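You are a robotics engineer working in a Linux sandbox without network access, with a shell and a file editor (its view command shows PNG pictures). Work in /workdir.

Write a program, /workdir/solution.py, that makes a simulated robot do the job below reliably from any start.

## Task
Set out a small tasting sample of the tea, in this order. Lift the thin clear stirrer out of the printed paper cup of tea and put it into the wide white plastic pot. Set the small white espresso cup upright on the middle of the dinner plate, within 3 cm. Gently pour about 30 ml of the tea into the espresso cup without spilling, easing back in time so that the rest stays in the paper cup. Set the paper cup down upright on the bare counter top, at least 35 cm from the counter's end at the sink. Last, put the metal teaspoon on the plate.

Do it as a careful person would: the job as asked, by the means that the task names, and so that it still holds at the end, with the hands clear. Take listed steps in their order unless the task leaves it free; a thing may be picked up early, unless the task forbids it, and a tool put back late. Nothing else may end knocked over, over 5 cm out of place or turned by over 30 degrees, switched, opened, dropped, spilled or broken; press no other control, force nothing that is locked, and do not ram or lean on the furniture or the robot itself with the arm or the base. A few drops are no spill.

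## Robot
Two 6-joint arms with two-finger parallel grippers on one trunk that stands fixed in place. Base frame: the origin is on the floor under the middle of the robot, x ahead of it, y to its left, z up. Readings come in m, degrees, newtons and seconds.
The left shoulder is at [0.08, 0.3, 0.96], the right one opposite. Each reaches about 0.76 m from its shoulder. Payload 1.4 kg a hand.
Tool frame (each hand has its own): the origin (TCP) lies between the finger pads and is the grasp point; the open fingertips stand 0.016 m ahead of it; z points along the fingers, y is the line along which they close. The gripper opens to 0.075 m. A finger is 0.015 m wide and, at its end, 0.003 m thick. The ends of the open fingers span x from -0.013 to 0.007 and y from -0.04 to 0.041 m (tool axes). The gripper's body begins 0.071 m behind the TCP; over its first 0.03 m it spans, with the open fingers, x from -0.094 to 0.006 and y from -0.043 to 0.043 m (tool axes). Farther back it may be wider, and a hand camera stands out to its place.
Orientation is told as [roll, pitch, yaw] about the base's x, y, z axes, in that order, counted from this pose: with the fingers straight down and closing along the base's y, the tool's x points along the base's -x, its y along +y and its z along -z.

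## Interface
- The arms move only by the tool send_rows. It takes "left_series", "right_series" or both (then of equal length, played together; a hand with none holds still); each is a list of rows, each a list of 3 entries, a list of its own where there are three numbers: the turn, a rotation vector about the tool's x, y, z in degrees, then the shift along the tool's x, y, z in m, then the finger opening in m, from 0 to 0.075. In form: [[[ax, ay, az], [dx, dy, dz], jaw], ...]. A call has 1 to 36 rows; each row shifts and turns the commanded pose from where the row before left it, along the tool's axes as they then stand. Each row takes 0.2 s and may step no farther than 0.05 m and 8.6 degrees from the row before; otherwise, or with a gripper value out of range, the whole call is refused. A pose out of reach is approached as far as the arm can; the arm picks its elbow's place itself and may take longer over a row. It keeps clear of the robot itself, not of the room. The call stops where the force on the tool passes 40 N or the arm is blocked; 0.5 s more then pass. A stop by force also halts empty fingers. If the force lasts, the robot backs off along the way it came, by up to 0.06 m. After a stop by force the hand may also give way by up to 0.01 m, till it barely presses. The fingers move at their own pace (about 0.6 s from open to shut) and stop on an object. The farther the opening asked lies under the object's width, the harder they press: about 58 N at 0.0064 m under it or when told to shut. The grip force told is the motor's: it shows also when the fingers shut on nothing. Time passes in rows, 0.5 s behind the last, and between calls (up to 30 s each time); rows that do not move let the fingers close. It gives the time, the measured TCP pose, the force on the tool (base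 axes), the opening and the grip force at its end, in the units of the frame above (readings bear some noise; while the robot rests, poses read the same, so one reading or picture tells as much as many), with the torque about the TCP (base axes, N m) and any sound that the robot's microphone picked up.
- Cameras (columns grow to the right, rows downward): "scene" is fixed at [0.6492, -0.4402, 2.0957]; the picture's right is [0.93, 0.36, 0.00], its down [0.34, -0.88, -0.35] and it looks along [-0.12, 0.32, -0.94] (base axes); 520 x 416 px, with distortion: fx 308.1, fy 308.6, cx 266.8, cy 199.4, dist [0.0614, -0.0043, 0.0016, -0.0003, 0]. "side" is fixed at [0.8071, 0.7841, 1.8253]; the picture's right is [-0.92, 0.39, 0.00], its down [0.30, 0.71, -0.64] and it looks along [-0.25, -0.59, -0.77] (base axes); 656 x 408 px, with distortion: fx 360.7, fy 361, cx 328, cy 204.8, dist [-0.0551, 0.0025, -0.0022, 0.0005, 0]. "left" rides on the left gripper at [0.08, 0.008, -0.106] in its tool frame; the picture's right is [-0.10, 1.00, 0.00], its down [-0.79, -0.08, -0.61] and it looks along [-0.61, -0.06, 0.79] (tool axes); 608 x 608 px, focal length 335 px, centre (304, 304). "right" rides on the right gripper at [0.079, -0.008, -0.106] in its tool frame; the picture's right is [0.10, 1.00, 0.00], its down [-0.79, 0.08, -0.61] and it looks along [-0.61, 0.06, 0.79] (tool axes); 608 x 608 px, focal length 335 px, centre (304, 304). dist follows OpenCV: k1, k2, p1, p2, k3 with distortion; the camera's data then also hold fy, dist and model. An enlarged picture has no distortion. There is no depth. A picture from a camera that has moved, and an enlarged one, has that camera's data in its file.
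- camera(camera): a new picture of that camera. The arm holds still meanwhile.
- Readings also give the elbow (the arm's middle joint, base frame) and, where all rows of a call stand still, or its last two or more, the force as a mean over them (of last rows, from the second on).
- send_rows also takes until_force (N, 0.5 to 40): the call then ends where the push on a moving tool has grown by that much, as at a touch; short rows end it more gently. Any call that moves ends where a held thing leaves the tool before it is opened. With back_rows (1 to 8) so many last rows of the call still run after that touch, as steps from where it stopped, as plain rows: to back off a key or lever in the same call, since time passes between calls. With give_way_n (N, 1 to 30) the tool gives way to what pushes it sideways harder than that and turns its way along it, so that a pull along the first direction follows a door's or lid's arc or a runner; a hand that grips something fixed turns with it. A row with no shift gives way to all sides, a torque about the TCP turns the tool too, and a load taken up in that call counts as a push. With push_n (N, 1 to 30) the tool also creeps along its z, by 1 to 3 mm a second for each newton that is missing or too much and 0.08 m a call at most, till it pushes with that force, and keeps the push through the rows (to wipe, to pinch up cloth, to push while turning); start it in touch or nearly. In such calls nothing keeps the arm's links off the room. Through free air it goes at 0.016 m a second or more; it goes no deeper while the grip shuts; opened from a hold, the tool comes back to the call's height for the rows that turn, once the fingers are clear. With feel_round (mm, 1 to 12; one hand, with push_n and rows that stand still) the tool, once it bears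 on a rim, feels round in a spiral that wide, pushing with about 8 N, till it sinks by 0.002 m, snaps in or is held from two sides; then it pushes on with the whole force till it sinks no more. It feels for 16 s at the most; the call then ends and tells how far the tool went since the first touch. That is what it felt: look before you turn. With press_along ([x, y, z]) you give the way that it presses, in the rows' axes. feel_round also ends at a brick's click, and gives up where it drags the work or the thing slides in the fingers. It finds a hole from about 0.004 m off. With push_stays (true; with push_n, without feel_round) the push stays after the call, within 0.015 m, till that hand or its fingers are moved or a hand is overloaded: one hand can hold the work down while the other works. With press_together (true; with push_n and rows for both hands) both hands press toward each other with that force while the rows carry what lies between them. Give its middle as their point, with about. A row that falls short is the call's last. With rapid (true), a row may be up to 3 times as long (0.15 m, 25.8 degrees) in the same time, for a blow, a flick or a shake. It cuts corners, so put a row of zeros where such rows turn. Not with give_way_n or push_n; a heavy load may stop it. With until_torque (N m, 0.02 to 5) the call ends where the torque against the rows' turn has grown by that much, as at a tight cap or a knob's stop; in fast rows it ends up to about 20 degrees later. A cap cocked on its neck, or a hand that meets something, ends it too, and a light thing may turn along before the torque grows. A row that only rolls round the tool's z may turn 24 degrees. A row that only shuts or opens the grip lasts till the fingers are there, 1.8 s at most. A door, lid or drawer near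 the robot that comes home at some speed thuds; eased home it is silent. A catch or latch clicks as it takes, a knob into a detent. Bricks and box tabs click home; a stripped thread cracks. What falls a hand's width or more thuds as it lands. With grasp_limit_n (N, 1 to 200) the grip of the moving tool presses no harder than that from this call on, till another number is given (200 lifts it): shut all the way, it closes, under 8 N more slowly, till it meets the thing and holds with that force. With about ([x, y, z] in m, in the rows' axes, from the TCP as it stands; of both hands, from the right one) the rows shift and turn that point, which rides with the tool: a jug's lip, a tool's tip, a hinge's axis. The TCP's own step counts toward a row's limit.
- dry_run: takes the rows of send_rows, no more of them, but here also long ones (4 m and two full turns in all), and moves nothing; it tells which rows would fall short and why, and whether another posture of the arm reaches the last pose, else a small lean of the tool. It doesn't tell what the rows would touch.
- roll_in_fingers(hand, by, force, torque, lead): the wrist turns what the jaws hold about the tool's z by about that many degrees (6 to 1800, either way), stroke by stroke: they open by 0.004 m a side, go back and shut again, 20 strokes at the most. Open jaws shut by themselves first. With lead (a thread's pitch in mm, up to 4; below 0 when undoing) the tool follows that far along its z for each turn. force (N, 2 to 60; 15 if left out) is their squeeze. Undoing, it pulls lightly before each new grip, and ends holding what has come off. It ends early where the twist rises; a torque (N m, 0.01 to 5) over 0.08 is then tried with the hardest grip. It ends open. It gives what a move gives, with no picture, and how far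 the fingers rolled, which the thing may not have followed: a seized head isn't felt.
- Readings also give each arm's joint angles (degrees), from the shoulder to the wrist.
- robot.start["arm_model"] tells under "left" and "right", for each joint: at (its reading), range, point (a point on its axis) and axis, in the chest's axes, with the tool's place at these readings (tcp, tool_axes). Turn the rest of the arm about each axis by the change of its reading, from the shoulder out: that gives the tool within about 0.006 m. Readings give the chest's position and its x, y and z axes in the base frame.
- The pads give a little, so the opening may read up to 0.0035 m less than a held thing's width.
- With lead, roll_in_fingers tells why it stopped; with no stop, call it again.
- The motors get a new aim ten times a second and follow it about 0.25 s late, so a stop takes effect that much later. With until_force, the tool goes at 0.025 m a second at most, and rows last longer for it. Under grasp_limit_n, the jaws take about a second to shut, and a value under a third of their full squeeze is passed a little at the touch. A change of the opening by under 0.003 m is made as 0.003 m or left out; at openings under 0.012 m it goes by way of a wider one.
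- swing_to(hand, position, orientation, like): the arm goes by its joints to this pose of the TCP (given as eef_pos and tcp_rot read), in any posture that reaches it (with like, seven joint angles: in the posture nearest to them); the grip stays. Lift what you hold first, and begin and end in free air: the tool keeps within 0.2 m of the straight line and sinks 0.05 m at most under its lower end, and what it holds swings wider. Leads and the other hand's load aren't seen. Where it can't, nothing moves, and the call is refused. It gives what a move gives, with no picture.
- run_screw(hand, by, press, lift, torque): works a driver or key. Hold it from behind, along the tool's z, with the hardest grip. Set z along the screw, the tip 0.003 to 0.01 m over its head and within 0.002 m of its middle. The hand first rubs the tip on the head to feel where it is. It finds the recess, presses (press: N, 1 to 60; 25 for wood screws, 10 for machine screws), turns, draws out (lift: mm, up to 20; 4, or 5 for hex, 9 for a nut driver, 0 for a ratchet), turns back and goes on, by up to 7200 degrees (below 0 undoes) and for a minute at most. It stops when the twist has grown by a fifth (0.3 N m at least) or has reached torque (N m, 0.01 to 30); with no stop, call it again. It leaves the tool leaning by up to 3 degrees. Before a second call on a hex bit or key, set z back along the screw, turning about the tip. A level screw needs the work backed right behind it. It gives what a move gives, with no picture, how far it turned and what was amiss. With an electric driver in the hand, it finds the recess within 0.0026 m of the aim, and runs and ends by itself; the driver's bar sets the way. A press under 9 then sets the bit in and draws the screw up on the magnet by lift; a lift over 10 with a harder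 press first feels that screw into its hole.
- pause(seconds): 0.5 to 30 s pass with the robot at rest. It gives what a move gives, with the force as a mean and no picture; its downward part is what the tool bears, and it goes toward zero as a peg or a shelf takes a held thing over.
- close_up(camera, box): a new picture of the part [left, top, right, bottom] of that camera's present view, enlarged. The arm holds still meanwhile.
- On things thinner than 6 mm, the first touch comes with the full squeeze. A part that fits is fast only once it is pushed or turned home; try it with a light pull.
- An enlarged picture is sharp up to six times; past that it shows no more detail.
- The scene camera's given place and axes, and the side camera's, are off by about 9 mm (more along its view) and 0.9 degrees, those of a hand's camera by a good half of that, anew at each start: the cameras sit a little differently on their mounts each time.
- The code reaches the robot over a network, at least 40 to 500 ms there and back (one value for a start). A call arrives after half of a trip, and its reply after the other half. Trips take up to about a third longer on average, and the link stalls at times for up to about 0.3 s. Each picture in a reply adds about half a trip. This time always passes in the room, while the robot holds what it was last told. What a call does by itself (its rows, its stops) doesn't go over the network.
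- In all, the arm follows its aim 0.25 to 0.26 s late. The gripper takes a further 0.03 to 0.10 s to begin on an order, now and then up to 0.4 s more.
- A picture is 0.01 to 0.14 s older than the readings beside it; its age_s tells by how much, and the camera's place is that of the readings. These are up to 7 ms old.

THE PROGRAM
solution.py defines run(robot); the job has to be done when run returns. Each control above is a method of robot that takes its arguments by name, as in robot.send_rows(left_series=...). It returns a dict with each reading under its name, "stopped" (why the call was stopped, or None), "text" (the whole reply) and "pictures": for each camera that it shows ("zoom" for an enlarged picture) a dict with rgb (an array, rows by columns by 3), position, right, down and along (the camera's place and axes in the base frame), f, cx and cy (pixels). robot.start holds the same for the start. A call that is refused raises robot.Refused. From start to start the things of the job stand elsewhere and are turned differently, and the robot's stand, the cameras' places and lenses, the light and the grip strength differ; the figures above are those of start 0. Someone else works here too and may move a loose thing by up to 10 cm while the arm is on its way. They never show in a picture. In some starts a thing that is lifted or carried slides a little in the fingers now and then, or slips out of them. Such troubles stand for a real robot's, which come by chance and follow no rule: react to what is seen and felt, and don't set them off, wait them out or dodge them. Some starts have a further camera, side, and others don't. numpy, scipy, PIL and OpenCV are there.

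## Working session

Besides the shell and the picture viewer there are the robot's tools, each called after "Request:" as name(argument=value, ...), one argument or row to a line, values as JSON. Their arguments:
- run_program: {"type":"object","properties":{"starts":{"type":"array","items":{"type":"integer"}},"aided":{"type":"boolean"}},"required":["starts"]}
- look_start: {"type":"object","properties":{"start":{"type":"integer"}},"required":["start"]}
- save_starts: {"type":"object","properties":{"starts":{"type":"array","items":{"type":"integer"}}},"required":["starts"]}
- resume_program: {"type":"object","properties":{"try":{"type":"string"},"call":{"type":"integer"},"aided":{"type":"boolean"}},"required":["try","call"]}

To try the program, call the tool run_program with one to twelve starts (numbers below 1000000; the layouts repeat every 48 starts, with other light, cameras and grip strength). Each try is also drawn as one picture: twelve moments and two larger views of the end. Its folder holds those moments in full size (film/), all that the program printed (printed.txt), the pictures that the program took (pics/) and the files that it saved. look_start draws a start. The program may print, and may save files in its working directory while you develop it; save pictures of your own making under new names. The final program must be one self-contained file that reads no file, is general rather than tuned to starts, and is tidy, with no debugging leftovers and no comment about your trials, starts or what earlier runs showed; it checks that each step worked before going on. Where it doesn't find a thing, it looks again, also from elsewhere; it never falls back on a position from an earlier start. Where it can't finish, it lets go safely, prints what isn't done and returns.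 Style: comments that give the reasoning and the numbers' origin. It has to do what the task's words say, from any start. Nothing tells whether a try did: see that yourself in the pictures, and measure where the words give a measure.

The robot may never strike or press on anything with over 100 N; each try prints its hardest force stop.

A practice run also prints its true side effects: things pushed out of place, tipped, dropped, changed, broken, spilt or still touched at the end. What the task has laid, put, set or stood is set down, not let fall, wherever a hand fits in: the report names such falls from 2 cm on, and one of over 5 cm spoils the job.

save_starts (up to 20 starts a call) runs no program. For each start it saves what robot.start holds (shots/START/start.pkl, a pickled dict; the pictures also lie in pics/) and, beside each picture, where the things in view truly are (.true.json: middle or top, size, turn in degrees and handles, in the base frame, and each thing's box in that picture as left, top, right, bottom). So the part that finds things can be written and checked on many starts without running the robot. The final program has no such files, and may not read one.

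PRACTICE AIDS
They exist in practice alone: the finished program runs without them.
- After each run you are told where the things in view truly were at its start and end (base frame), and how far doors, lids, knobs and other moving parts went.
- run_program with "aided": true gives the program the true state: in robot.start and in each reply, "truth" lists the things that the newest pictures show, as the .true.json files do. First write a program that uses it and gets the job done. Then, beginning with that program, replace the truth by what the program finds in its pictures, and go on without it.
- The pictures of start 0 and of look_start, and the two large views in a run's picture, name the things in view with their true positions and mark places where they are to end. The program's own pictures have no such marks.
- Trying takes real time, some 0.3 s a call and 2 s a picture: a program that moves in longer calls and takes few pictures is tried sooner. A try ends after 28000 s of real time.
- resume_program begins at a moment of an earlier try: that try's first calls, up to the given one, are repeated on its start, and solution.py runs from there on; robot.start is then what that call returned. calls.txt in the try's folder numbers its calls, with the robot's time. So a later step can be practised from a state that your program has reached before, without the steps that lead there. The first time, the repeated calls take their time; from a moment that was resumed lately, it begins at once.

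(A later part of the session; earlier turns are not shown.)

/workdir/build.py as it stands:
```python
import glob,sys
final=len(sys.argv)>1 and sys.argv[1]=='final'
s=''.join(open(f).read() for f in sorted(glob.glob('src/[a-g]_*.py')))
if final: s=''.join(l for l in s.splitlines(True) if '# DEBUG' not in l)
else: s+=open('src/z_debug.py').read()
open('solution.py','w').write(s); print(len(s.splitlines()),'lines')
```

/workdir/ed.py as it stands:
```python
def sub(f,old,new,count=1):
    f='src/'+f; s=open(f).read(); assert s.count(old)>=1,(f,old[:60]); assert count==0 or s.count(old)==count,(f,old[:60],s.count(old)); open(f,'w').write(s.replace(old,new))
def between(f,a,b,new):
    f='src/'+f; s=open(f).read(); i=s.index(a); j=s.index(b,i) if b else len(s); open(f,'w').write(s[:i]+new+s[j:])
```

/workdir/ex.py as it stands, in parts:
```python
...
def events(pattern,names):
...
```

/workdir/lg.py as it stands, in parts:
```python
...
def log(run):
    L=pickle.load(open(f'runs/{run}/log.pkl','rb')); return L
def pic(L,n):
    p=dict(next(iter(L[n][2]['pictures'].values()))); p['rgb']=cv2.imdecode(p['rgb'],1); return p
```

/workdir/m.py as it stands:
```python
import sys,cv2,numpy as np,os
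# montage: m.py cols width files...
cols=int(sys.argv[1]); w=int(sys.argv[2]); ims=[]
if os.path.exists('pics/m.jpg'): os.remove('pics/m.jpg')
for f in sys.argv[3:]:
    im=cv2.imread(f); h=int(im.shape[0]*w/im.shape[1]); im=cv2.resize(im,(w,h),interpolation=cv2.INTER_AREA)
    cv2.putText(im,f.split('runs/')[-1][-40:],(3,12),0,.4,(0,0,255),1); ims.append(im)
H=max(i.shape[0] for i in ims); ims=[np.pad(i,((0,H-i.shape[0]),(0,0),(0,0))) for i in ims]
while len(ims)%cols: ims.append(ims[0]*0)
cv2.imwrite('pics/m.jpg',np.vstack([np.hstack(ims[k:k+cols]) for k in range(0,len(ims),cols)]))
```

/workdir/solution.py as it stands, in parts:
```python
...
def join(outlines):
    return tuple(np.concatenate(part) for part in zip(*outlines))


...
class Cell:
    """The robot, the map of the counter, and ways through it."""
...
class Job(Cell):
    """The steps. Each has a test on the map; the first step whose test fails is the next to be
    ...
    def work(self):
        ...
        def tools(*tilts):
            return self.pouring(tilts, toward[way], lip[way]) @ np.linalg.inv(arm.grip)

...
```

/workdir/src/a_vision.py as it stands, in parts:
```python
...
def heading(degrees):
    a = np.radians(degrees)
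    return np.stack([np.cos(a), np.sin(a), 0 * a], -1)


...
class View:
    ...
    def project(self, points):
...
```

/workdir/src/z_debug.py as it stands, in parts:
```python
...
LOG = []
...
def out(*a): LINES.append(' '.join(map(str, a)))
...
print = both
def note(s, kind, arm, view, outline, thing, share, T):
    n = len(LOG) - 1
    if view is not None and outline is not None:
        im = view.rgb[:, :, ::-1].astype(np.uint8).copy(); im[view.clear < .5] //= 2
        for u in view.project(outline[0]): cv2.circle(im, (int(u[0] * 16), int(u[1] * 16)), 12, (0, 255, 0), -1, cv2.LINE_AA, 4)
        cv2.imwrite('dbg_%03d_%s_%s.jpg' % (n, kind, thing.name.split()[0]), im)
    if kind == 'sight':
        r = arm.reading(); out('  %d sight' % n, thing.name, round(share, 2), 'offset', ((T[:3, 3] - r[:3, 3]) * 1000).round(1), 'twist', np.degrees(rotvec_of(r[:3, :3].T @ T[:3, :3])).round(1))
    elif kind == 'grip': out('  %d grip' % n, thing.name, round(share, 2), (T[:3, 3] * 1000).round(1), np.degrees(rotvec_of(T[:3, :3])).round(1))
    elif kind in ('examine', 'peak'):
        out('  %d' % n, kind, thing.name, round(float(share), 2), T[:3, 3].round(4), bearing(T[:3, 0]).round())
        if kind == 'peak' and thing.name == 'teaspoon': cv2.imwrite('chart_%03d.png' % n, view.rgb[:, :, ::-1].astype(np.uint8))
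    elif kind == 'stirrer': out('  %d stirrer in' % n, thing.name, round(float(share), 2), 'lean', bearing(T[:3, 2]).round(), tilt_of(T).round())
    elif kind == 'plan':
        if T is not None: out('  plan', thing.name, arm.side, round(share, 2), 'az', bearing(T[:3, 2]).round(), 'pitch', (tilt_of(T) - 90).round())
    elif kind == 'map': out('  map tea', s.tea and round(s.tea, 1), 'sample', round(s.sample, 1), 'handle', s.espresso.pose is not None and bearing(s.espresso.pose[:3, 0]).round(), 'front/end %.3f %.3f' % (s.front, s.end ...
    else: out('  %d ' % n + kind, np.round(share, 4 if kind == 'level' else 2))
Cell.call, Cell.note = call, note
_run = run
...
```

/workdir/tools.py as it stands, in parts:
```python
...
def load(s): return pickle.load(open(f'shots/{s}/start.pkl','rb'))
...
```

```bash
cd /workdir && for s in 1 7; do echo == $s; grep -v "^[0-9]* t=" runs/011_start$s/trace.txt | grep -v " peak " | cut -c1-170 | sed -n '/lookout/,$p' | grep -v "examine \(dinner\|plastic\)" | head -70; done
```

```text
== 1
  78 lookout [  0.42   0.48  -0.48   1.05  51.44 -61.58]
  80 sight dinner plate 0.99 offset [-21.6   3.2  -0.8] twist [-0.8  0.4 -3.5]
  81 examine paper cup 0.85 [ 0.527  -0.4961  0.85  ] 0.0
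  82 level [ 0.0418 70.9482  0.    ]
  82 overhead level 69.18
  plan paper cup right 0.42 az -22.0 pitch 30.0
  84 sight paper cup 0.86 offset [-24.9   1.   -1.7] twist [ 0.   1.  -3.3]
  86 sight paper cup 0.81 offset [-23.9   1.3  -1.7] twist [ 0.1  1.1 -3.5]
  88 sight paper cup 0.77 offset [-23.7   2.7  -2.1] twist [ 0.   1.  -3.8]
  92 grip paper cup 0.78 [ 0.  -0.3 -0. ] [-0.  -0.9 -0. ]
  92 pour [70.95 57.36 65.48 90.   60.    0.35]
  94 grip paper cup 0.77 [ 0.1  0.1 -0.1] [-0.  -0.2 -0. ]
  94 sight dinner plate 0.85 offset [-18.1   0.2  -2.8] twist [-0.3  0.7 -3.2]
  96 grip paper cup 0.71 [ 0.4 -0.8 -0.1] [ 0.1 -0.  -0. ]
  96 sight dinner plate 0.91 offset [-19.6   1.9  -1. ] twist [-0.6  1.3 -3.6]
  97 tilt [16.5   0.   61.75 60.82]
  103 examine espresso cup 0.78 [ 0.6568 -0.2525  0.855 ] -156.0
  103 lookout [ 1.02  0.58 -0.1   1.13 49.68 97.92]
  105 sight dinner plate 0.99 offset [-27.7   0.3   2.8] twist [ 1.4 -0.1  1.6]
  106 examine espresso cup 0.76 [ 0.6568 -0.2522  0.855 ] -156.0
  107 level [ 0.0196 19.8047  0.    ]
  107 overhead level 19.12
  map tea 70.9 sample 19.8 handle -156.0 front/end 0.290 -0.697 real 690
  107 pour [70.95 62.64 65.48 90.   60.    0.33]
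  109 grip paper cup 0.77 [0.  0.5 0.4] [-0.   0.1 -0. ]
  109 sight dinner plate 0.9 offset [-20.1  -0.2  -0. ] twist [-0.7  1.7 -3.6]
  111 grip paper cup 0.7 [-0.3 -0.5 -0.3] [ 0.  -0.2  0. ]
  111 sight dinner plate 0.86 offset [-19.7   2.2  -0.7] twist [-0.6  1.7 -3.6]
  112 tilt [30.   -0.83 64.65 63.78]
  118 examine espresso cup 0.8 [ 0.6568 -0.2525  0.855 ] -156.0
  118 lookout [  0.99   0.5   -0.19   1.13  49.67 -97.55]
  120 sight dinner plate 0.99 offset [-30.8 -14.2   5.5] twist [-0.6  4.4  0.4]
  121 examine espresso cup 0.8 [ 0.6567 -0.2522  0.855 ] -156.0
  122 level [ 0.0254 30.3391  0.    ]
  122 overhead level 30.71
  map tea 70.9 sample 30.3 handle -156.0 front/end 0.290 -0.697 real 987
  124 grip paper cup 0.74 [-0.4  1.1  0.1] [-0.1  0.1  0.1]
  135 examine paper cup 0.78 [ 0.565  -0.0655  0.85  ] 26.0
  136 examine espresso cup 0.79 [ 0.6568 -0.2525  0.855 ] -156.0
  137 examine teaspoon 0.72 [ 0.3715 -0.5098  0.85  ] 153.0
  138 stirrer in paper cup -3.16 lean 138.0 15.0
  138 stirrer in plastic pot 40.66 lean 74.0 53.0
  map tea 70.9 sample 30.3 handle -156.0 front/end 0.290 -0.697 real 1074
  plan teaspoon right 0.51 az -27.0 pitch 45.0
  140 sight teaspoon 0.6 offset [-26.4   2.    1.1] twist [-0.2  1.3 -3.3]
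  142 sight teaspoon 0.59 offset [-28.1   4.5   1.4] twist [ 0.1  1.2 -3.3]
  151 sight dinner plate 0.97 offset [-19.9  -0.6  -1.2] twist [ 0.8  1.1 -3.4]
  153 sight dinner plate 0.83 offset [-18.4  -1.7  -1.7] twist [ 0.8  0.9 -3.4]
  165 examine paper cup 0.8 [ 0.5653 -0.0655  0.85  ] 26.0
  166 examine espresso cup 0.79 [ 0.6568 -0.2525  0.855 ] -156.0
  167 examine teaspoon 0.54 [ 0.6472 -0.1917  0.855 ] -161.0
  168 stirrer in paper cup -3.15 lean 138.0 15.0
  168 stirrer in plastic pot 40.55 lean 74.0 53.0
  map tea 70.9 sample 30.3 handle -156.0 front/end 0.290 -0.697 real 1242
All done; the sample reads 30 ml.
== 7
  76 lookout [ 0.35  0.54 -0.45  1.05 52.36  3.36]
  78 sight dinner plate 0.99 offset [ 11.2 -14.5  -6.7] twist [-0.4  2.9 -2.1]
  79 examine paper cup 0.78 [ 0.5611 -0.4142  0.85  ] -0.0
  80 level [ 0.042  71.3925  0.    ]
  80 overhead level 71.84
  plan paper cup right 0.39 az -8.0 pitch 30.0
  82 sight paper cup 0.8 offset [ 15.9 -15.8  -9.6] twist [-0.4  3.3 -1.9]
  84 sight paper cup 0.83 offset [ 15.9 -16.1  -9.5] twist [-0.5  3.4 -2.1]
  86 sight paper cup 0.69 offset [ 14.7 -16.8 -11. ] twist [-0.4  3.4 -2.2]
  90 grip paper cup 0.64 [-0.   0.7  0.9] [-0.3  0.2  0.3]
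  90 pour [71.39 57.24 65.35 82.5  55.    0.28]
  92 grip paper cup 0.65 [ 0.   0.3 -0.6] [-0.1  0.2 -0. ]
  92 sight dinner plate 0.96 offset [ 17.1 -18.4 -11.1] twist [-0.9  2.5 -1.2]
  94 grip paper cup 0.69 [ 1.  -0.9 -0. ] [-0.   0.2 -0. ]
  94 sight dinner plate 0.92 offset [ 13.3 -18.9  -8.6] twist [-1.3  3.4 -1.9]
  95 tilt [16.5   0.   61.63 60.76]
  101 examine espresso cup 0.85 [ 0.6484 -0.1738  0.855 ] -168.0
  101 lookout [  0.82   0.54  -0.09   1.13  46.81 -67.75]
  103 sight dinner plate 0.99 offset [29.4  8.3 -7.5] twist [ 3.4 -6.4  0.1]
  104 examine espresso cup 0.71 [ 0.649 -0.173  0.855] -168.0
  105 level [0 0 0]
  105 level [ 0.0138 10.9455  1.    ]
  map tea 71.4 sample 10.9 handle -168.0 front/end 0.325 -0.617 real 644
  105 pour [71.39 60.15 65.35 82.5  55.    0.28]
  107 grip paper cup 0.75 [ 1.9  0.3 -1.1] [ 0.  -0.4  0. ]
  107 sight dinner plate 0.82 offset [ 16.7 -19.4 -10.5] twist [-1.4  3.  -1.7]
  109 grip paper cup 0.68 [ 1.2 -0.7 -0.9] [-0.  -0.1  0. ]
  109 sight dinner plate 0.89 offset [ 14.1 -18.9  -8.5] twist [-1.5  3.5 -2.2]
  110 tilt [30.    1.37 66.72 66.13]
  116 examine espresso cup 0.83 [ 0.6484 -0.1738  0.855 ] -168.0
  116 lookout [  0.81   0.57  -0.11   1.05  52.14 -94.53]
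  118 sight dinner plate 0.97 offset [24.8  7.5 -5.7] twist [-0.9 -8.8  3.1]
  119 examine espresso cup 0.73 [ 0.6493 -0.1745  0.855 ] -168.0
  120 level [ 0.0272 33.7033  0.    ]
  120 overhead level 39.02
  map tea 71.4 sample 33.7 handle -168.0 front/end 0.325 -0.617 real 963
  122 grip paper cup 0.73 [-1.  -0.5  0.4] [-0.1 -0.2 -0. ]
  132 examine paper cup 0.87 [ 0.5098 -0.0221  0.85  ] 32.0
  133 examine espresso cup 0.8 [ 0.6485 -0.1738  0.855 ] -168.0
  134 examine teaspoon 0.6 [ 0.3802 -0.4468  0.85  ] 8.0
  135 stirrer in paper cup -6.03 lean -58.0 15.0
  135 stirrer in plastic pot 54.19 lean 48.0 53.0
  map tea 71.4 sample 33.7 handle -168.0 front/end 0.325 -0.617 real 1033
  plan teaspoon right 0.56 az 8.0 pitch 52.0
  137 sight teaspoon 0.71 offset [14.6 -8.8 -1.6] twist [-1.   2.5 -1.3]
  139 sight teaspoon 0.63 offset [ 13.8 -12.1  -3.1] twist [-1.3  3.8 -1.4]
  145 sight dinner plate 0.99 offset [ 14.5 -21.6  -8.2] twist [ 0.   3.3 -1.9]
  147 sight dinner plate 0.96 offset [ 13.7 -20.2  -9. ] twist [-0.6  3.2 -2.3]
  159 examine paper cup 0.87 [ 0.5098 -0.0221  0.85  ] 32.0
  160 examine espresso cup 0.8 [ 0.6484 -0.1738  0.855 ] -168.0
  161 examine teaspoon 0.37 [ 0.6187 -0.1152  0.855 ] 30.0
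  166 examine teaspoon 0.43 [ 0.617  -0.1107  0.855 ] 26.0
  167 examine teaspoon 0.44 [ 0.3132 -0.5369  0.85  ] -88.0
  168 examine teaspoon 0.5 [ 0.3039 -0.2071  0.85  ] 88.0
  169 stirrer in paper cup -6.07 lean -53.0 15.0
  169 stirrer in plastic pot 54.06 lean 48.0 53.0
  map tea 71.4 sample 33.7 handle -168.0 front/end 0.325 -0.617 real 1193
  plan teaspoon right 0.91 az 73.0 pitch 52.0
  171 sight teaspoon 0.3 offset [ 13.7 -33.8 -10.3] twist [-1.   4.3 -3. ]
While trying to put the teaspoon on the plate: the teaspoon is no longer where it was.
  176 examine paper cup 0.87 [ 0.5098 -0.0221  0.85  ] 32.0
  177 examine espresso cup 0.8 [ 0.6484 -0.1738  0.855 ] -168.0
  178 examine teaspoon 0.53 [ 0.3038 -0.2077  0.85  ] 88.0
  179 stirrer in paper cup -6.05 lean -51.0 15.0
  179 stirrer in plastic pot 53.9 lean 48.0 53.0
  map tea 71.4 sample 33.7 handle -168.0 front/end 0.325 -0.617 real 1245
  plan teaspoon right 0.92 az 73.0 pitch 52.0
  181 sight teaspoon 0.3 offset [ 10.9 -21.9  -5.9] twist [-0.6  4.  -2.9]
While trying to put the teaspoon on the plate: the teaspoon is no longer where it was.
  186 examine paper cup 0.87 [ 0.5098 -0.0221  0.85  ] 32.0
```

```bash
cd /workdir && ls runs/011_start1/*level* runs/011_start7/*level*; python m.py 4 400 runs/011_start1/dbg_*level*.jpg runs/011_start1/dbg_166_examine_espresso.jpg runs/011_start7/dbg_*level*.jpg runs/011_start7/dbg_104_examine_espresso.jpg
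```

```text
runs/011_start1/dbg_082_level_paper.jpg
runs/011_start1/dbg_107_level_espresso.jpg
runs/011_start1/dbg_122_level_espresso.jpg
runs/011_start7/dbg_080_level_paper.jpg
runs/011_start7/dbg_105_level_espresso.jpg
runs/011_start7/dbg_120_level_espresso.jpg
```

View /workdir/pics/m.jpg

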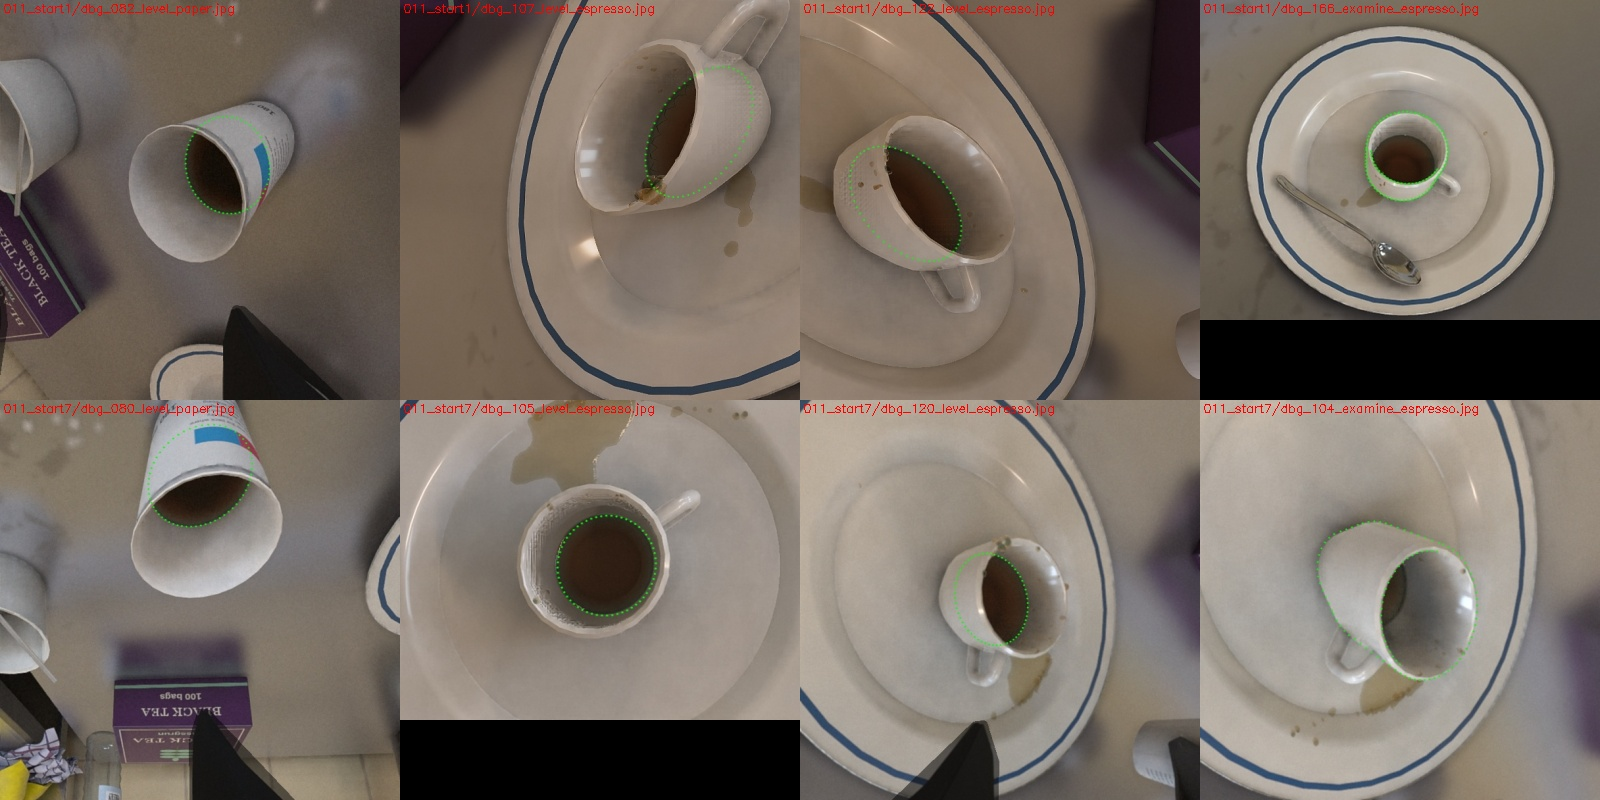

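```bash
cd /workdir && cat lg.py ex.py; sed -n '/92 pour/,/103 examine/p' runs/011_start1/trace.txt | cut -c1-200;  sed -n '/90 pour/,/101 examine/p' runs/011_start7/trace.txt | cut -c1-200
```

```text
"""access to the logs of dev runs"""
import pickle, cv2, numpy as np, glob
def log(run):
    L=pickle.load(open(f'runs/{run}/log.pkl','rb')); return L
def pic(L,n):
    p=dict(next(iter(L[n][2]['pictures'].values()))); p['rgb']=cv2.imdecode(p['rgb'],1); return p
"""all 'examine' events of dev runs, as (run, n, name, share, pose, View)"""
import glob,re,numpy as np
from lg import *
import solution as S
def events(pattern,names):
    for f in sorted(glob.glob(f'runs/{pattern}/trace.txt')):
        run=f.split('/')[1]; L=None; corr=None
        for l in open(f):
            m=re.match(r'\s+(\d+) examine ([a-z ]+) ([\d.]+) \[(.*)\] (\S+)',l)
            if not m: continue
            L=L or log(run); n=int(m[1]); pose=S.rigid(S.about(2,float(m[5])),np.array(m[4].split(),float))
            if L[n][0]!='close_up': continue
            if corr is None:
                o=S.Overhead.__new__(S.Overhead); o.correction=None
                k=[k for k in range(n) if L[k][0]=='close_up'][-1]
                o.close_up=lambda *a,k=k:S.View(pic(L,k)); o.gauge(S.Plate(),pose); corr=o.correction
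            if m[2] in names and L[n][1]['camera']=='scene': yield run,n,m[2],float(m[3]),pose,S.View(pic(L,n)).moved(corr)
def draw(view,outline,zoom=1):
    im=cv2.resize(view.rgb[:,:,::-1].astype(np.uint8),None,fx=zoom,fy=zoom,interpolation=cv2.INTER_CUBIC)
    for u in (view.project(outline[0])+.5)*zoom-.5: cv2.circle(im,(int(u[0]*16),int(u[1]*16)),12,(0,255,0),-1,cv2.LINE_AA,4)
    return im
  92 pour [70.95 57.36 65.48 90.   60.    0.35]
93 t=152.5 r 14 [ 0.6495 -0.3453  0.9424] [6.9, -59.4, 21.1] F [-4.7, -0.2, -0.5] w 0.0571 13.1 
  94 grip paper cup 0.77 [ 0.1  0.1 -0.1] [-0.  -0.2 -0. ]
  94 sight dinner plate 0.85 offset [-18.1   0.2  -2.8] twist [-0.3  0.7 -3.2]
95 t=158.2 r 21 [ 0.6484 -0.2912  0.957 ] [-43.2, -23.0, 58.7] F [-7.1, -2.0, -2.8] w 0.0574 13.0 
  96 grip paper cup 0.71 [ 0.4 -0.8 -0.1] [ 0.1 -0.  -0. ]
  96 sight dinner plate 0.91 offset [-19.6   1.9  -1. ] twist [-0.6  1.3 -3.6]
97 t=162.7 r 15 [ 0.6496 -0.2891  0.9598] [-50.0, -14.3, 61.1] F [-5.8, -1.3, -1.9] w 0.0574 13.0 
  97 tilt [16.5   0.   61.75 60.82]
99 t=168.7 r 9 [ 0.6495 -0.2896  0.9466] [-41.7, -25.1, 58.5] F [-2.7, -0.7, -3.0] w 0.0571 12.9 
100 t=172.7 r 16 [ 0.6504 -0.3413  0.9454] [5.0, -59.6, 22.8] F [0.7, 0.0, 1.5] w 0.0571 12.6 
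101 t=175.0 r 7 [ 0.6333 -0.4404  0.9468] [6.5, -58.3, 11.6] F [-4.1, 2.7, -2.5] w 0.0571 12.5 
  102 examine dinner plate 1.0 [ 0.6577 -0.2525  0.85  ] 0.0
  103 examine espresso cup 0.78 [ 0.6568 -0.2525  0.855 ] -156.0
  90 pour [71.39 57.24 65.35 82.5  55.    0.28]
91 t=125.1 r 11 [ 0.6284 -0.2677  0.9411] [3.6, -62.8, 22.1] F [-3.6, 0.4, 0.7] w 0.0581 13.9 
  92 grip paper cup 0.65 [ 0.   0.3 -0.6] [-0.1  0.2 -0. ]
  92 sight dinner plate 0.96 offset [ 17.1 -18.4 -11.1] twist [-0.9  2.5 -1.2]
93 t=132.9 r 21 [ 0.6385 -0.2128  0.963 ] [-43.2, -22.8, 57.9] F [-5.4, -2.4, -2.2] w 0.0581 13.6 
  94 grip paper cup 0.69 [ 1.  -0.9 -0. ] [-0.   0.2 -0. ]
  94 sight dinner plate 0.92 offset [ 13.3 -18.9  -8.6] twist [-1.3  3.4 -1.9]
95 t=139.7 r 14 [ 0.6392 -0.2104  0.963 ] [-48.1, -13.7, 60.1] F [-4.7, -1.9, -1.1] w 0.0581 13.5 
  95 tilt [16.5   0.   61.63 60.76]
97 t=145.2 r 9 [ 0.638  -0.2101  0.9517] [-41.9, -24.5, 57.7] F [5.5, 1.4, 0.3] w 0.058 14.0 
98 t=149.0 r 16 [ 0.6316 -0.2632  0.9334] [1.9, -62.5, 23.3] F [6.3, 0.2, 0.1] w 0.058 13.7 
99 t=151.4 r 8 [ 0.6287 -0.3615  0.9403] [2.5, -61.7, 12.7] F [3.4, -0.5, 2.1] w 0.058 13.9 
  100 examine dinner plate 0.99 [ 0.6489 -0.1737  0.85  ] 0.0
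  101 examine espresso cup 0.85 [ 0.6484 -0.1738  0.855 ] -168.0
```

```bash
cd /workdir && cat > pl.py <<'EOF'
"""plate after the pour, seen from above, turned so that the pour goes to the right"""
import sys,re,glob,cv2,numpy as np
from ex import *
ims=[]
for pat in sys.argv[1:]:
  for f in sorted(glob.glob(f'runs/{pat}/trace.txt')):
    run=f.split('/')[1]; txt=open(f).read()
    pours=[(int(m[1]),np.array(m[2].split(),float)) for m in re.finditer(r'(\d+) pour \[(.*)\]',txt)]
    if not pours: continue
    ev=[e for e in events(run,['espresso cup']) if e[1]>pours[0][0] and e[3]>.5]
    pl=[e for e in events(run,['dinner plate']) if e[1]>pours[0][0] and e[3]>.5]
    for e in (ev[:1]+ev[-1:] if '-a' in sys.argv else ev[-1:]):
        v=min(pl,key=lambda p:abs(p[1]-e[1]))[5]; tw=pours[0][1][3]
        a,b=np.meshgrid(np.linspace(-.13,.13,400),np.linspace(.13,-.13,400))
        P=e[4][:3,3]+a[...,None]*S.heading(tw)+b[...,None]*S.heading(tw+90)
        im=cv2.remap(v.rgb[:,:,::-1].copy(),v.project(P).astype(np.float32),None,cv2.INTER_CUBIC)
        cv2.putText(im,f'{run} {e[1]}',(3,14),0,.5,(0,0,255)); ims.append(im)
n=min(4,len(ims))
while len(ims)%n: ims.append(0*ims[0])
cv2.imwrite('pics/m.jpg',np.vstack([np.hstack(ims[k:k+n]) for k in range(0,len(ims),n)]))
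EOF
python pl.py '011*' -a
```

```text
(no output)
```

View /workdir/pics/m.jpg

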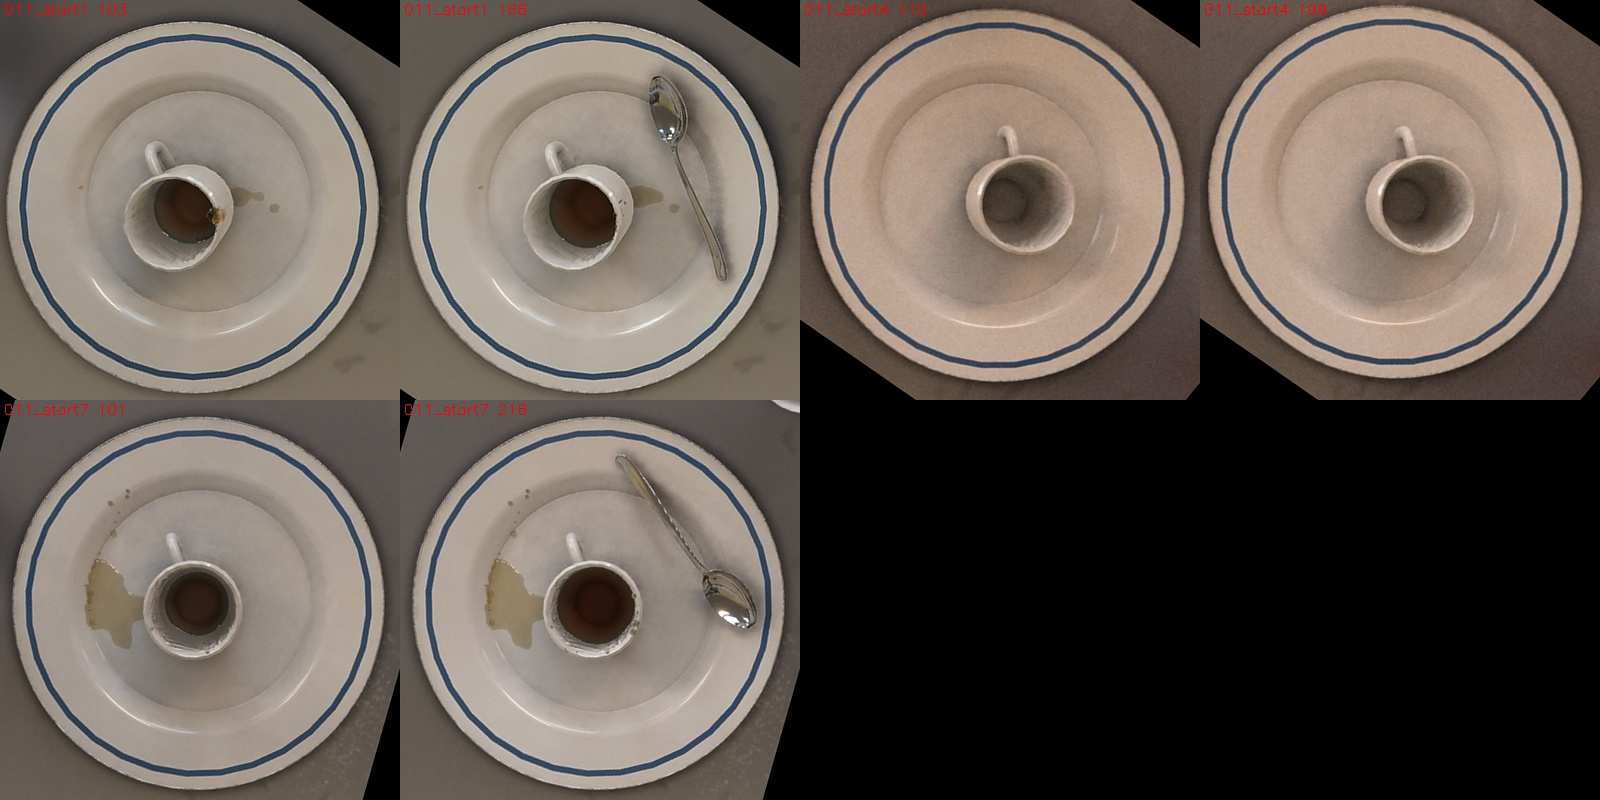

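```bash
cd /workdir && cat > t.py <<'EOF'
import re,cv2,numpy as np
from lg import *
ims=[]
for run in ('010_start1',):
    L=log(run)
    for l in open(f'runs/{run}/trace.txt'):
        m=re.match(r' film (\d+) \S+ tilt (\S+)',l)
        if m and 101<=int(m[1])<=137:
            im=pic(L,int(m[1]))['rgb'][:,:,::-1][130:520,100:500].copy(); im=cv2.resize(im,(260,254),interpolation=cv2.INTER_AREA)
            cv2.putText(im,f'{m[1]} {m[2]}',(3,14),0,.5,(0,0,255)); ims.append(im)
ims=ims[:30]
while len(ims)%6: ims.append(0*ims[0])
cv2.imwrite('pics/m.jpg',np.vstack([np.hstack(ims[k:k+6]) for k in range(0,len(ims),6)]))
EOF
python t.py; sed -n '97,140p' runs/010_start1/calls.txt | cut -c1-70 | paste - - | head -30
```

```text
97 164.1 s send_rows	98 164.4 s camera
99 164.9 s close_up	100 168.5 s send_rows
101 168.8 s close_up	102 169.3 s close_up
103 171.8 s send_rows	104 172.1 s close_up
105 172.6 s close_up	106 173.0 s close_up
107 176.1 s send_rows	108 176.4 s close_up
109 176.8 s close_up	110 177.2 s close_up
111 177.7 s close_up	112 178.1 s close_up
113 178.6 s close_up	114 180.5 s pause
115 180.8 s close_up	116 181.3 s close_up
117 183.1 s send_rows	118 183.4 s close_up
119 183.8 s close_up	120 184.4 s close_up
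121 184.8 s close_up	122 185.3 s close_up
123 185.7 s close_up	124 186.2 s close_up
125 186.6 s close_up	126 188.6 s pause
127 188.9 s close_up	128 189.3 s close_up
129 194.1 s send_rows	130 194.3 s close_up
131 194.8 s close_up	132 195.2 s close_up
133 195.7 s close_up	134 198.2 s send_rows
135 198.5 s close_up	136 199.0 s close_up
137 203.1 s send_rows	138 204.7 s send_rows
139 210.6 s send_rows	140 214.9 s send_rows
```

View /workdir/pics/m.jpg

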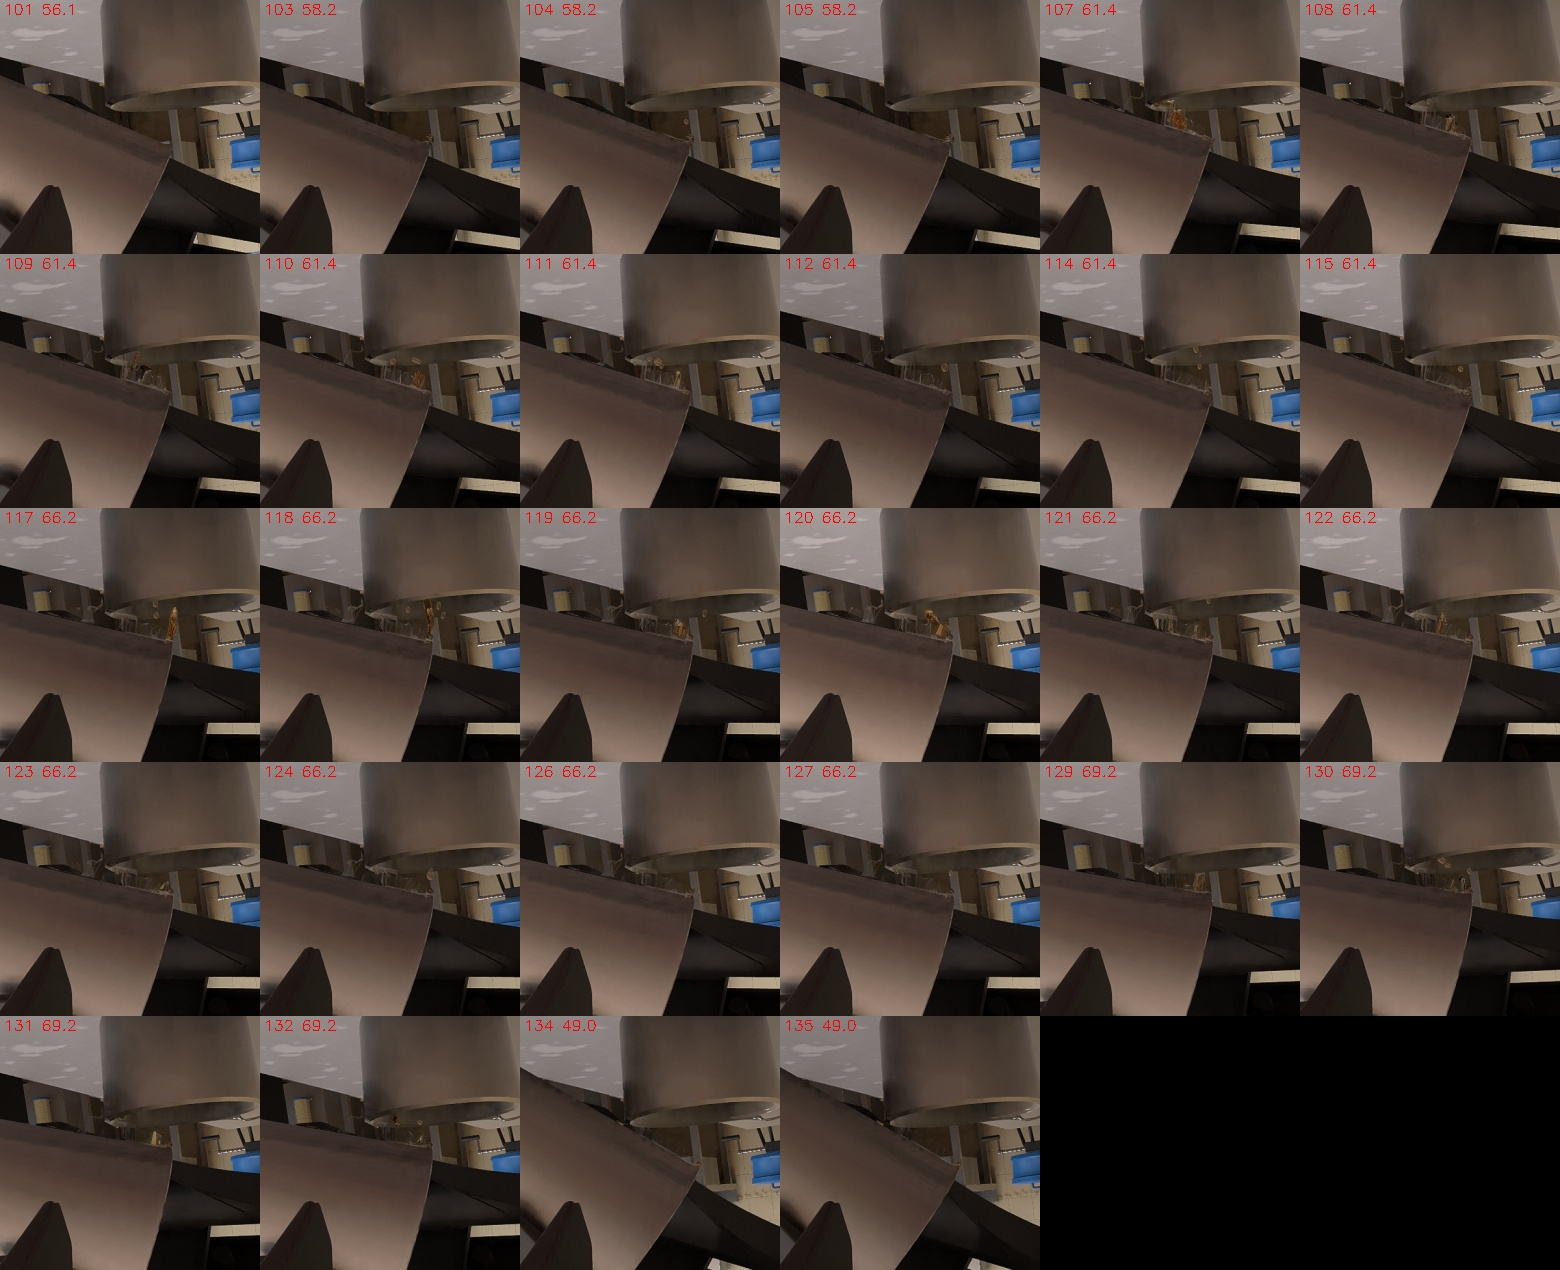

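```bash
cd /workdir && python m.py 2 800 runs/011_start1/dbg_096_grip*.jpg runs/011_start1/dbg_096_sight*.jpg runs/011_start7/dbg_094_grip*.jpg runs/011_start7/dbg_094_sight*.jpg
```

```text
(no output)
```

View /workdir/pics/m.jpg

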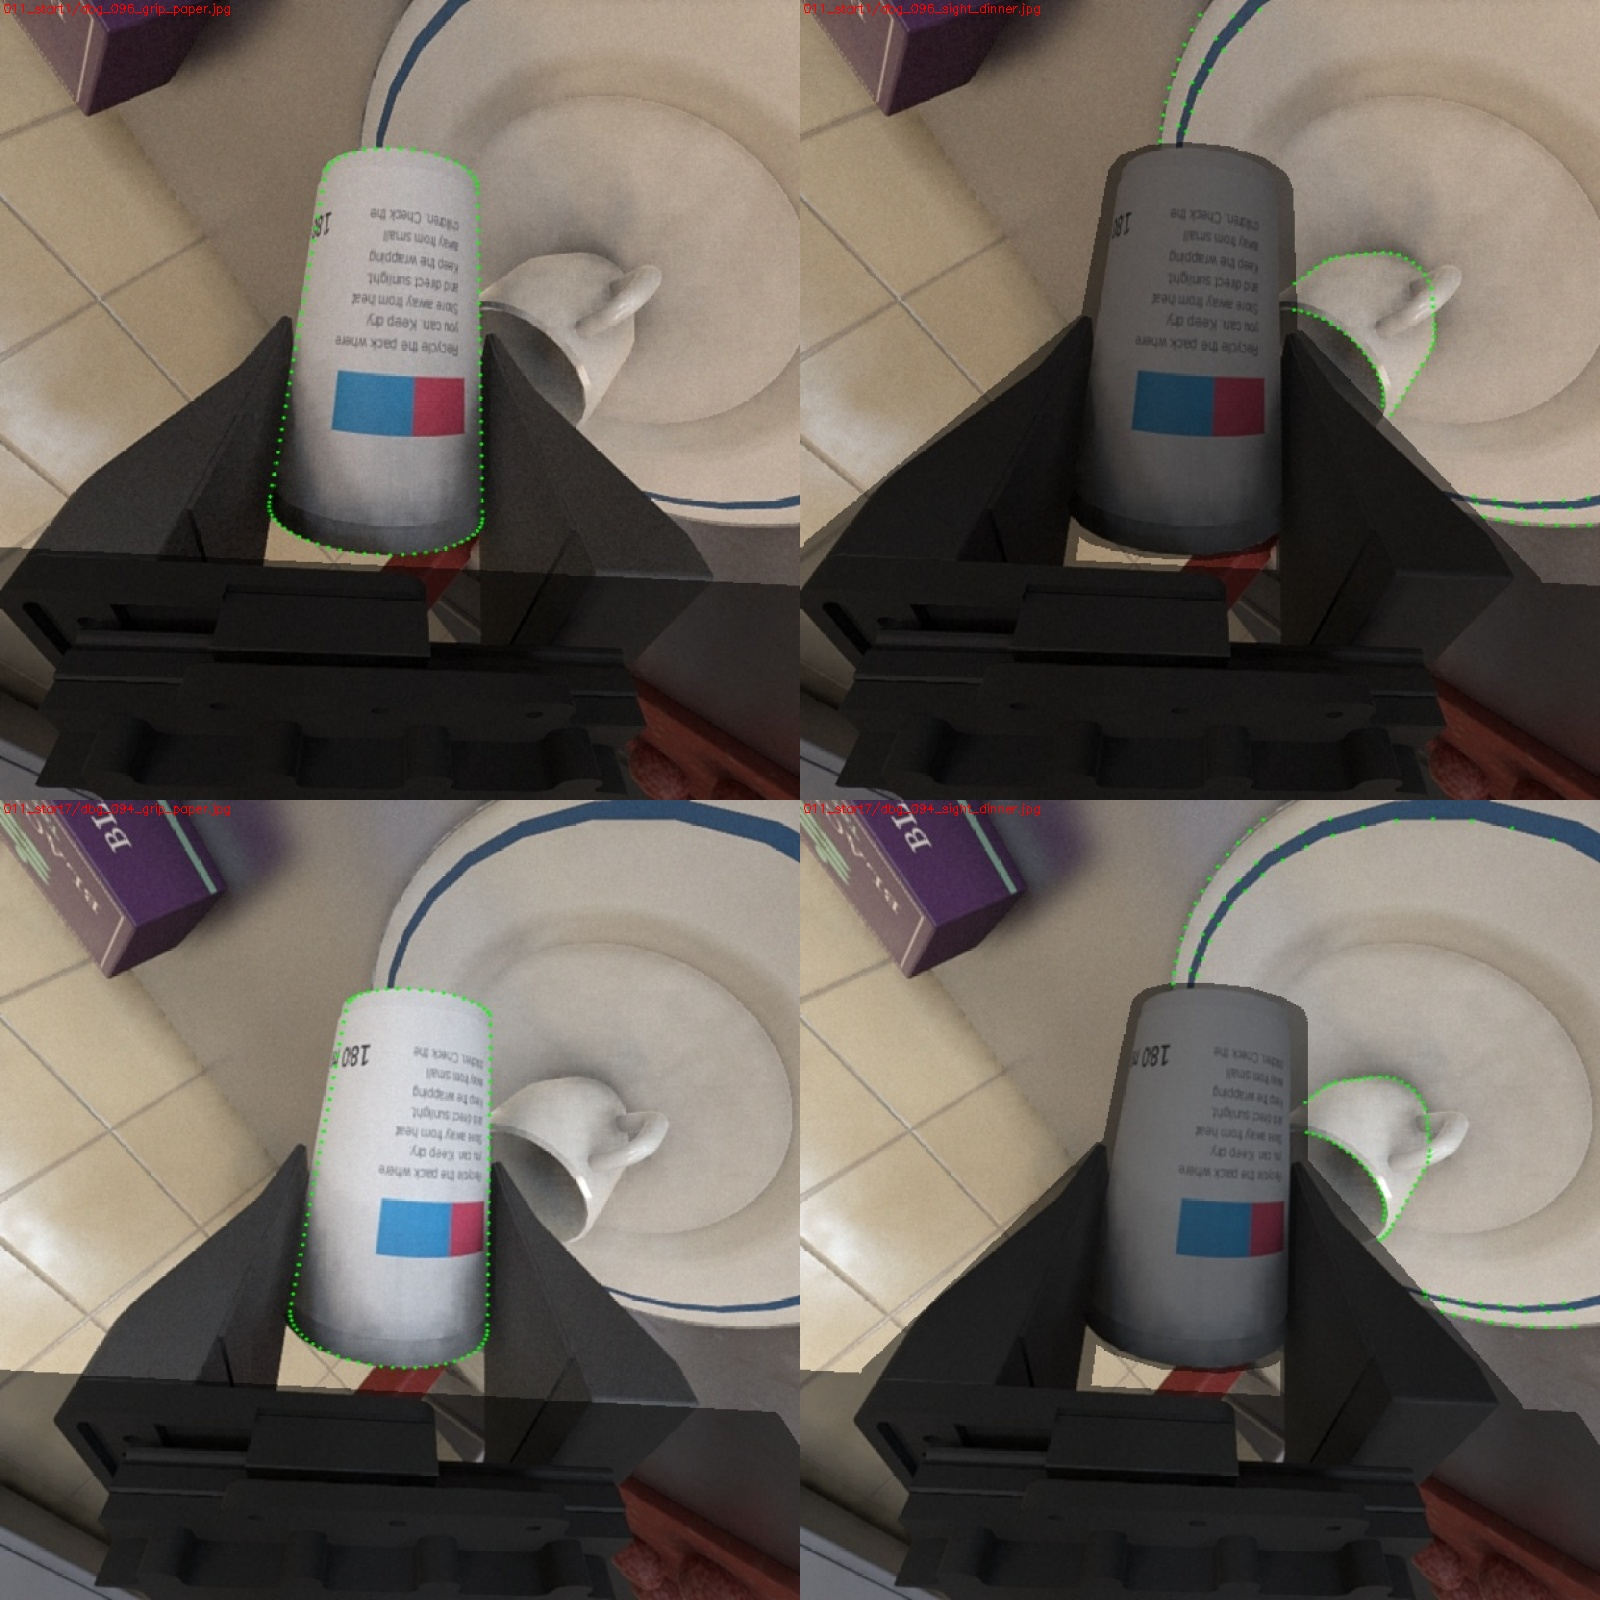

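```bash
cd /workdir && cat > t.py <<'EOF'
from ed import *
sub('z_debug.py', "    elif kind == 'map': out(", "    elif kind == 'map': dump(s, 'state_%03d.pkl' % len(LOG)); out(")
sub('z_debug.py', "Cell.call, Cell.note = call, note", '''def dump(s, name):
    keep = s.robot, s.steps, s.readings
    s.robot = s.steps = None; s.readings = {k: v for k, v in s.readings.items() if k != 'pictures'}
    labs = [(t.view, t.view.lab, t.view.clear) for t in (s.plate, s.pot, s.cup, s.espresso, s.spoon) if t.view is not None]
    for v, _, c in labs: v.lab, v.clear = None, np.packbits(c > .5, axis=1)
    pickle.dump(s, open(name, 'wb')); s.robot, s.steps, s.readings = keep
    for v, l, c in labs: v.lab, v.clear = l, c
class Unp(pickle.Unpickler):
    def find_class(s, m, n): return globals()[n] if n in globals() and not m.startswith(('numpy', 'builtins', 'collections')) else super().find_class(m, n)
def restore(robot, name):
    import types
    old = Unp(open(name, 'rb')).load(); old.robot = robot
    for v in {id(t.view): t.view for t in (old.plate, old.pot, old.cup, old.espresso, old.spoon) if t.view is not None}.values():
        v.clear = np.unpackbits(v.clear, axis=1)[:, :v.rgb.shape[1]].astype(np.float32)
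        v.lab = cv2.GaussianBlur(cv2.cvtColor(v.rgb.astype(np.float32) / 255, cv2.COLOR_RGB2Lab), (0, 0), 0.8)
    d = dict(old.__dict__); init = Cell.__init__; Cell.__init__ = lambda *a: None
    Job.__init__(old, robot); Cell.__init__ = init; d.pop('steps'); old.__dict__.update(d)
    return old
Cell.call, Cell.note = call, note''')
EOF
python t.py; python build.py
cat > replay.py <<'EOF'
"""replays a dev run's log through the present source; writes the state files into the run's folder"""
import sys,os,pickle,cv2,numpy as np,tools,lg
import solution as S
run=sys.argv[1]; stop=int(sys.argv[2]) if len(sys.argv)>2 else 10**9
L=lg.log(run); start=int(run.split('start')[1])
class Stop(BaseException): pass
class R:
    class Refused(Exception): pass
    def __init__(s): s.start=tools.load(start); s.n=0
    def __getattr__(s,name):
        def f(**kw):
            if s.n>=min(stop,len(L)): raise Stop
            e=L[s.n]; assert e[0]==name,(s.n,e[0],name); s.n+=1
            r=dict(e[2])
            if name=='send_rows': r={**e[3],**r}
            if 'pictures' in r: r['pictures']={k:{**p,'rgb':cv2.imdecode(p['rgb'],1)} for k,p in r['pictures'].items()}
            return r
        return f
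rb=R(); job=S.Job(rb); os.makedirs(f'/workdir/rp/{run}',exist_ok=True); os.chdir(f'/workdir/rp/{run}')
try: job.work()
except Stop: S.dump(job,'state_%03d.pkl'%rb.n)
except S.Trouble as t: print(t)
open('trace.txt','w').write('\n'.join(S.LINES)+'\n')
EOF
(python replay.py 011_start7 91 & python replay.py 011_start1 93; wait); ls rp/011_start7 | grep state; diff rp/011_start7/trace.txt runs/011_start7/trace.txt | head -20; sed -n '88,98p' runs/011_start7/calls.txt
```

```text
1801 lines
state_021.pkl
state_050.pkl
state_077.pkl
state_091.pkl
18c18
<   map tea None sample 0.0 handle -168.0 front/end 0.325 -0.617 real 6
---
>   map tea None sample 0.0 handle -168.0 front/end 0.325 -0.617 real 60
50c50
<   map tea None sample 0.0 handle -168.0 front/end 0.325 -0.617 real 9
---
>   map tea None sample 0.0 handle -168.0 front/end 0.325 -0.617 real 193
82c82
<   map tea None sample 0.0 handle -168.0 front/end 0.325 -0.617 real 13
---
>   map tea None sample 0.0 handle -168.0 front/end 0.325 -0.617 real 300
101a102,264
> 91 t=125.1 r 11 [ 0.6284 -0.2677  0.9411] [3.6, -62.8, 22.1] F [-3.6, 0.4, 0.7] w 0.0581 13.9 
>   92 grip paper cup 0.65 [ 0.   0.3 -0.6] [-0.1  0.2 -0. ]
>   92 sight dinner plate 0.96 offset [ 17.1 -18.4 -11.1] twist [-0.9  2.5 -1.2]
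> 93 t=132.9 r 21 [ 0.6385 -0.2128  0.963 ] [-43.2, -22.8, 57.9] F [-5.4, -2.4, -2.2] w 0.0581 13.6 
>   94 grip paper cup 0.69 [ 1.  -0.9 -0. ] [-0.   0.2 -0. ]
>   94 sight dinner plate 0.92 offset [ 13.3 -18.9  -8.6] twist [-1.3  3.4 -1.9]
> 95 t=139.7 r 14 [ 0.6392 -0.2104  0.963 ] [-48.1, -13.7, 60.1] F [-4.7, -1.9, -1.1] w 0.0581 13.5 
88 115.2 s send_rows
89 117.2 s send_rows
90 119.0 s send_rows
91 119.1 s camera
92 125.1 s send_rows
93 125.2 s camera
94 132.9 s send_rows
95 132.9 s camera
96 139.7 s send_rows
97 142.8 s pause
98 145.2 s send_rows
```

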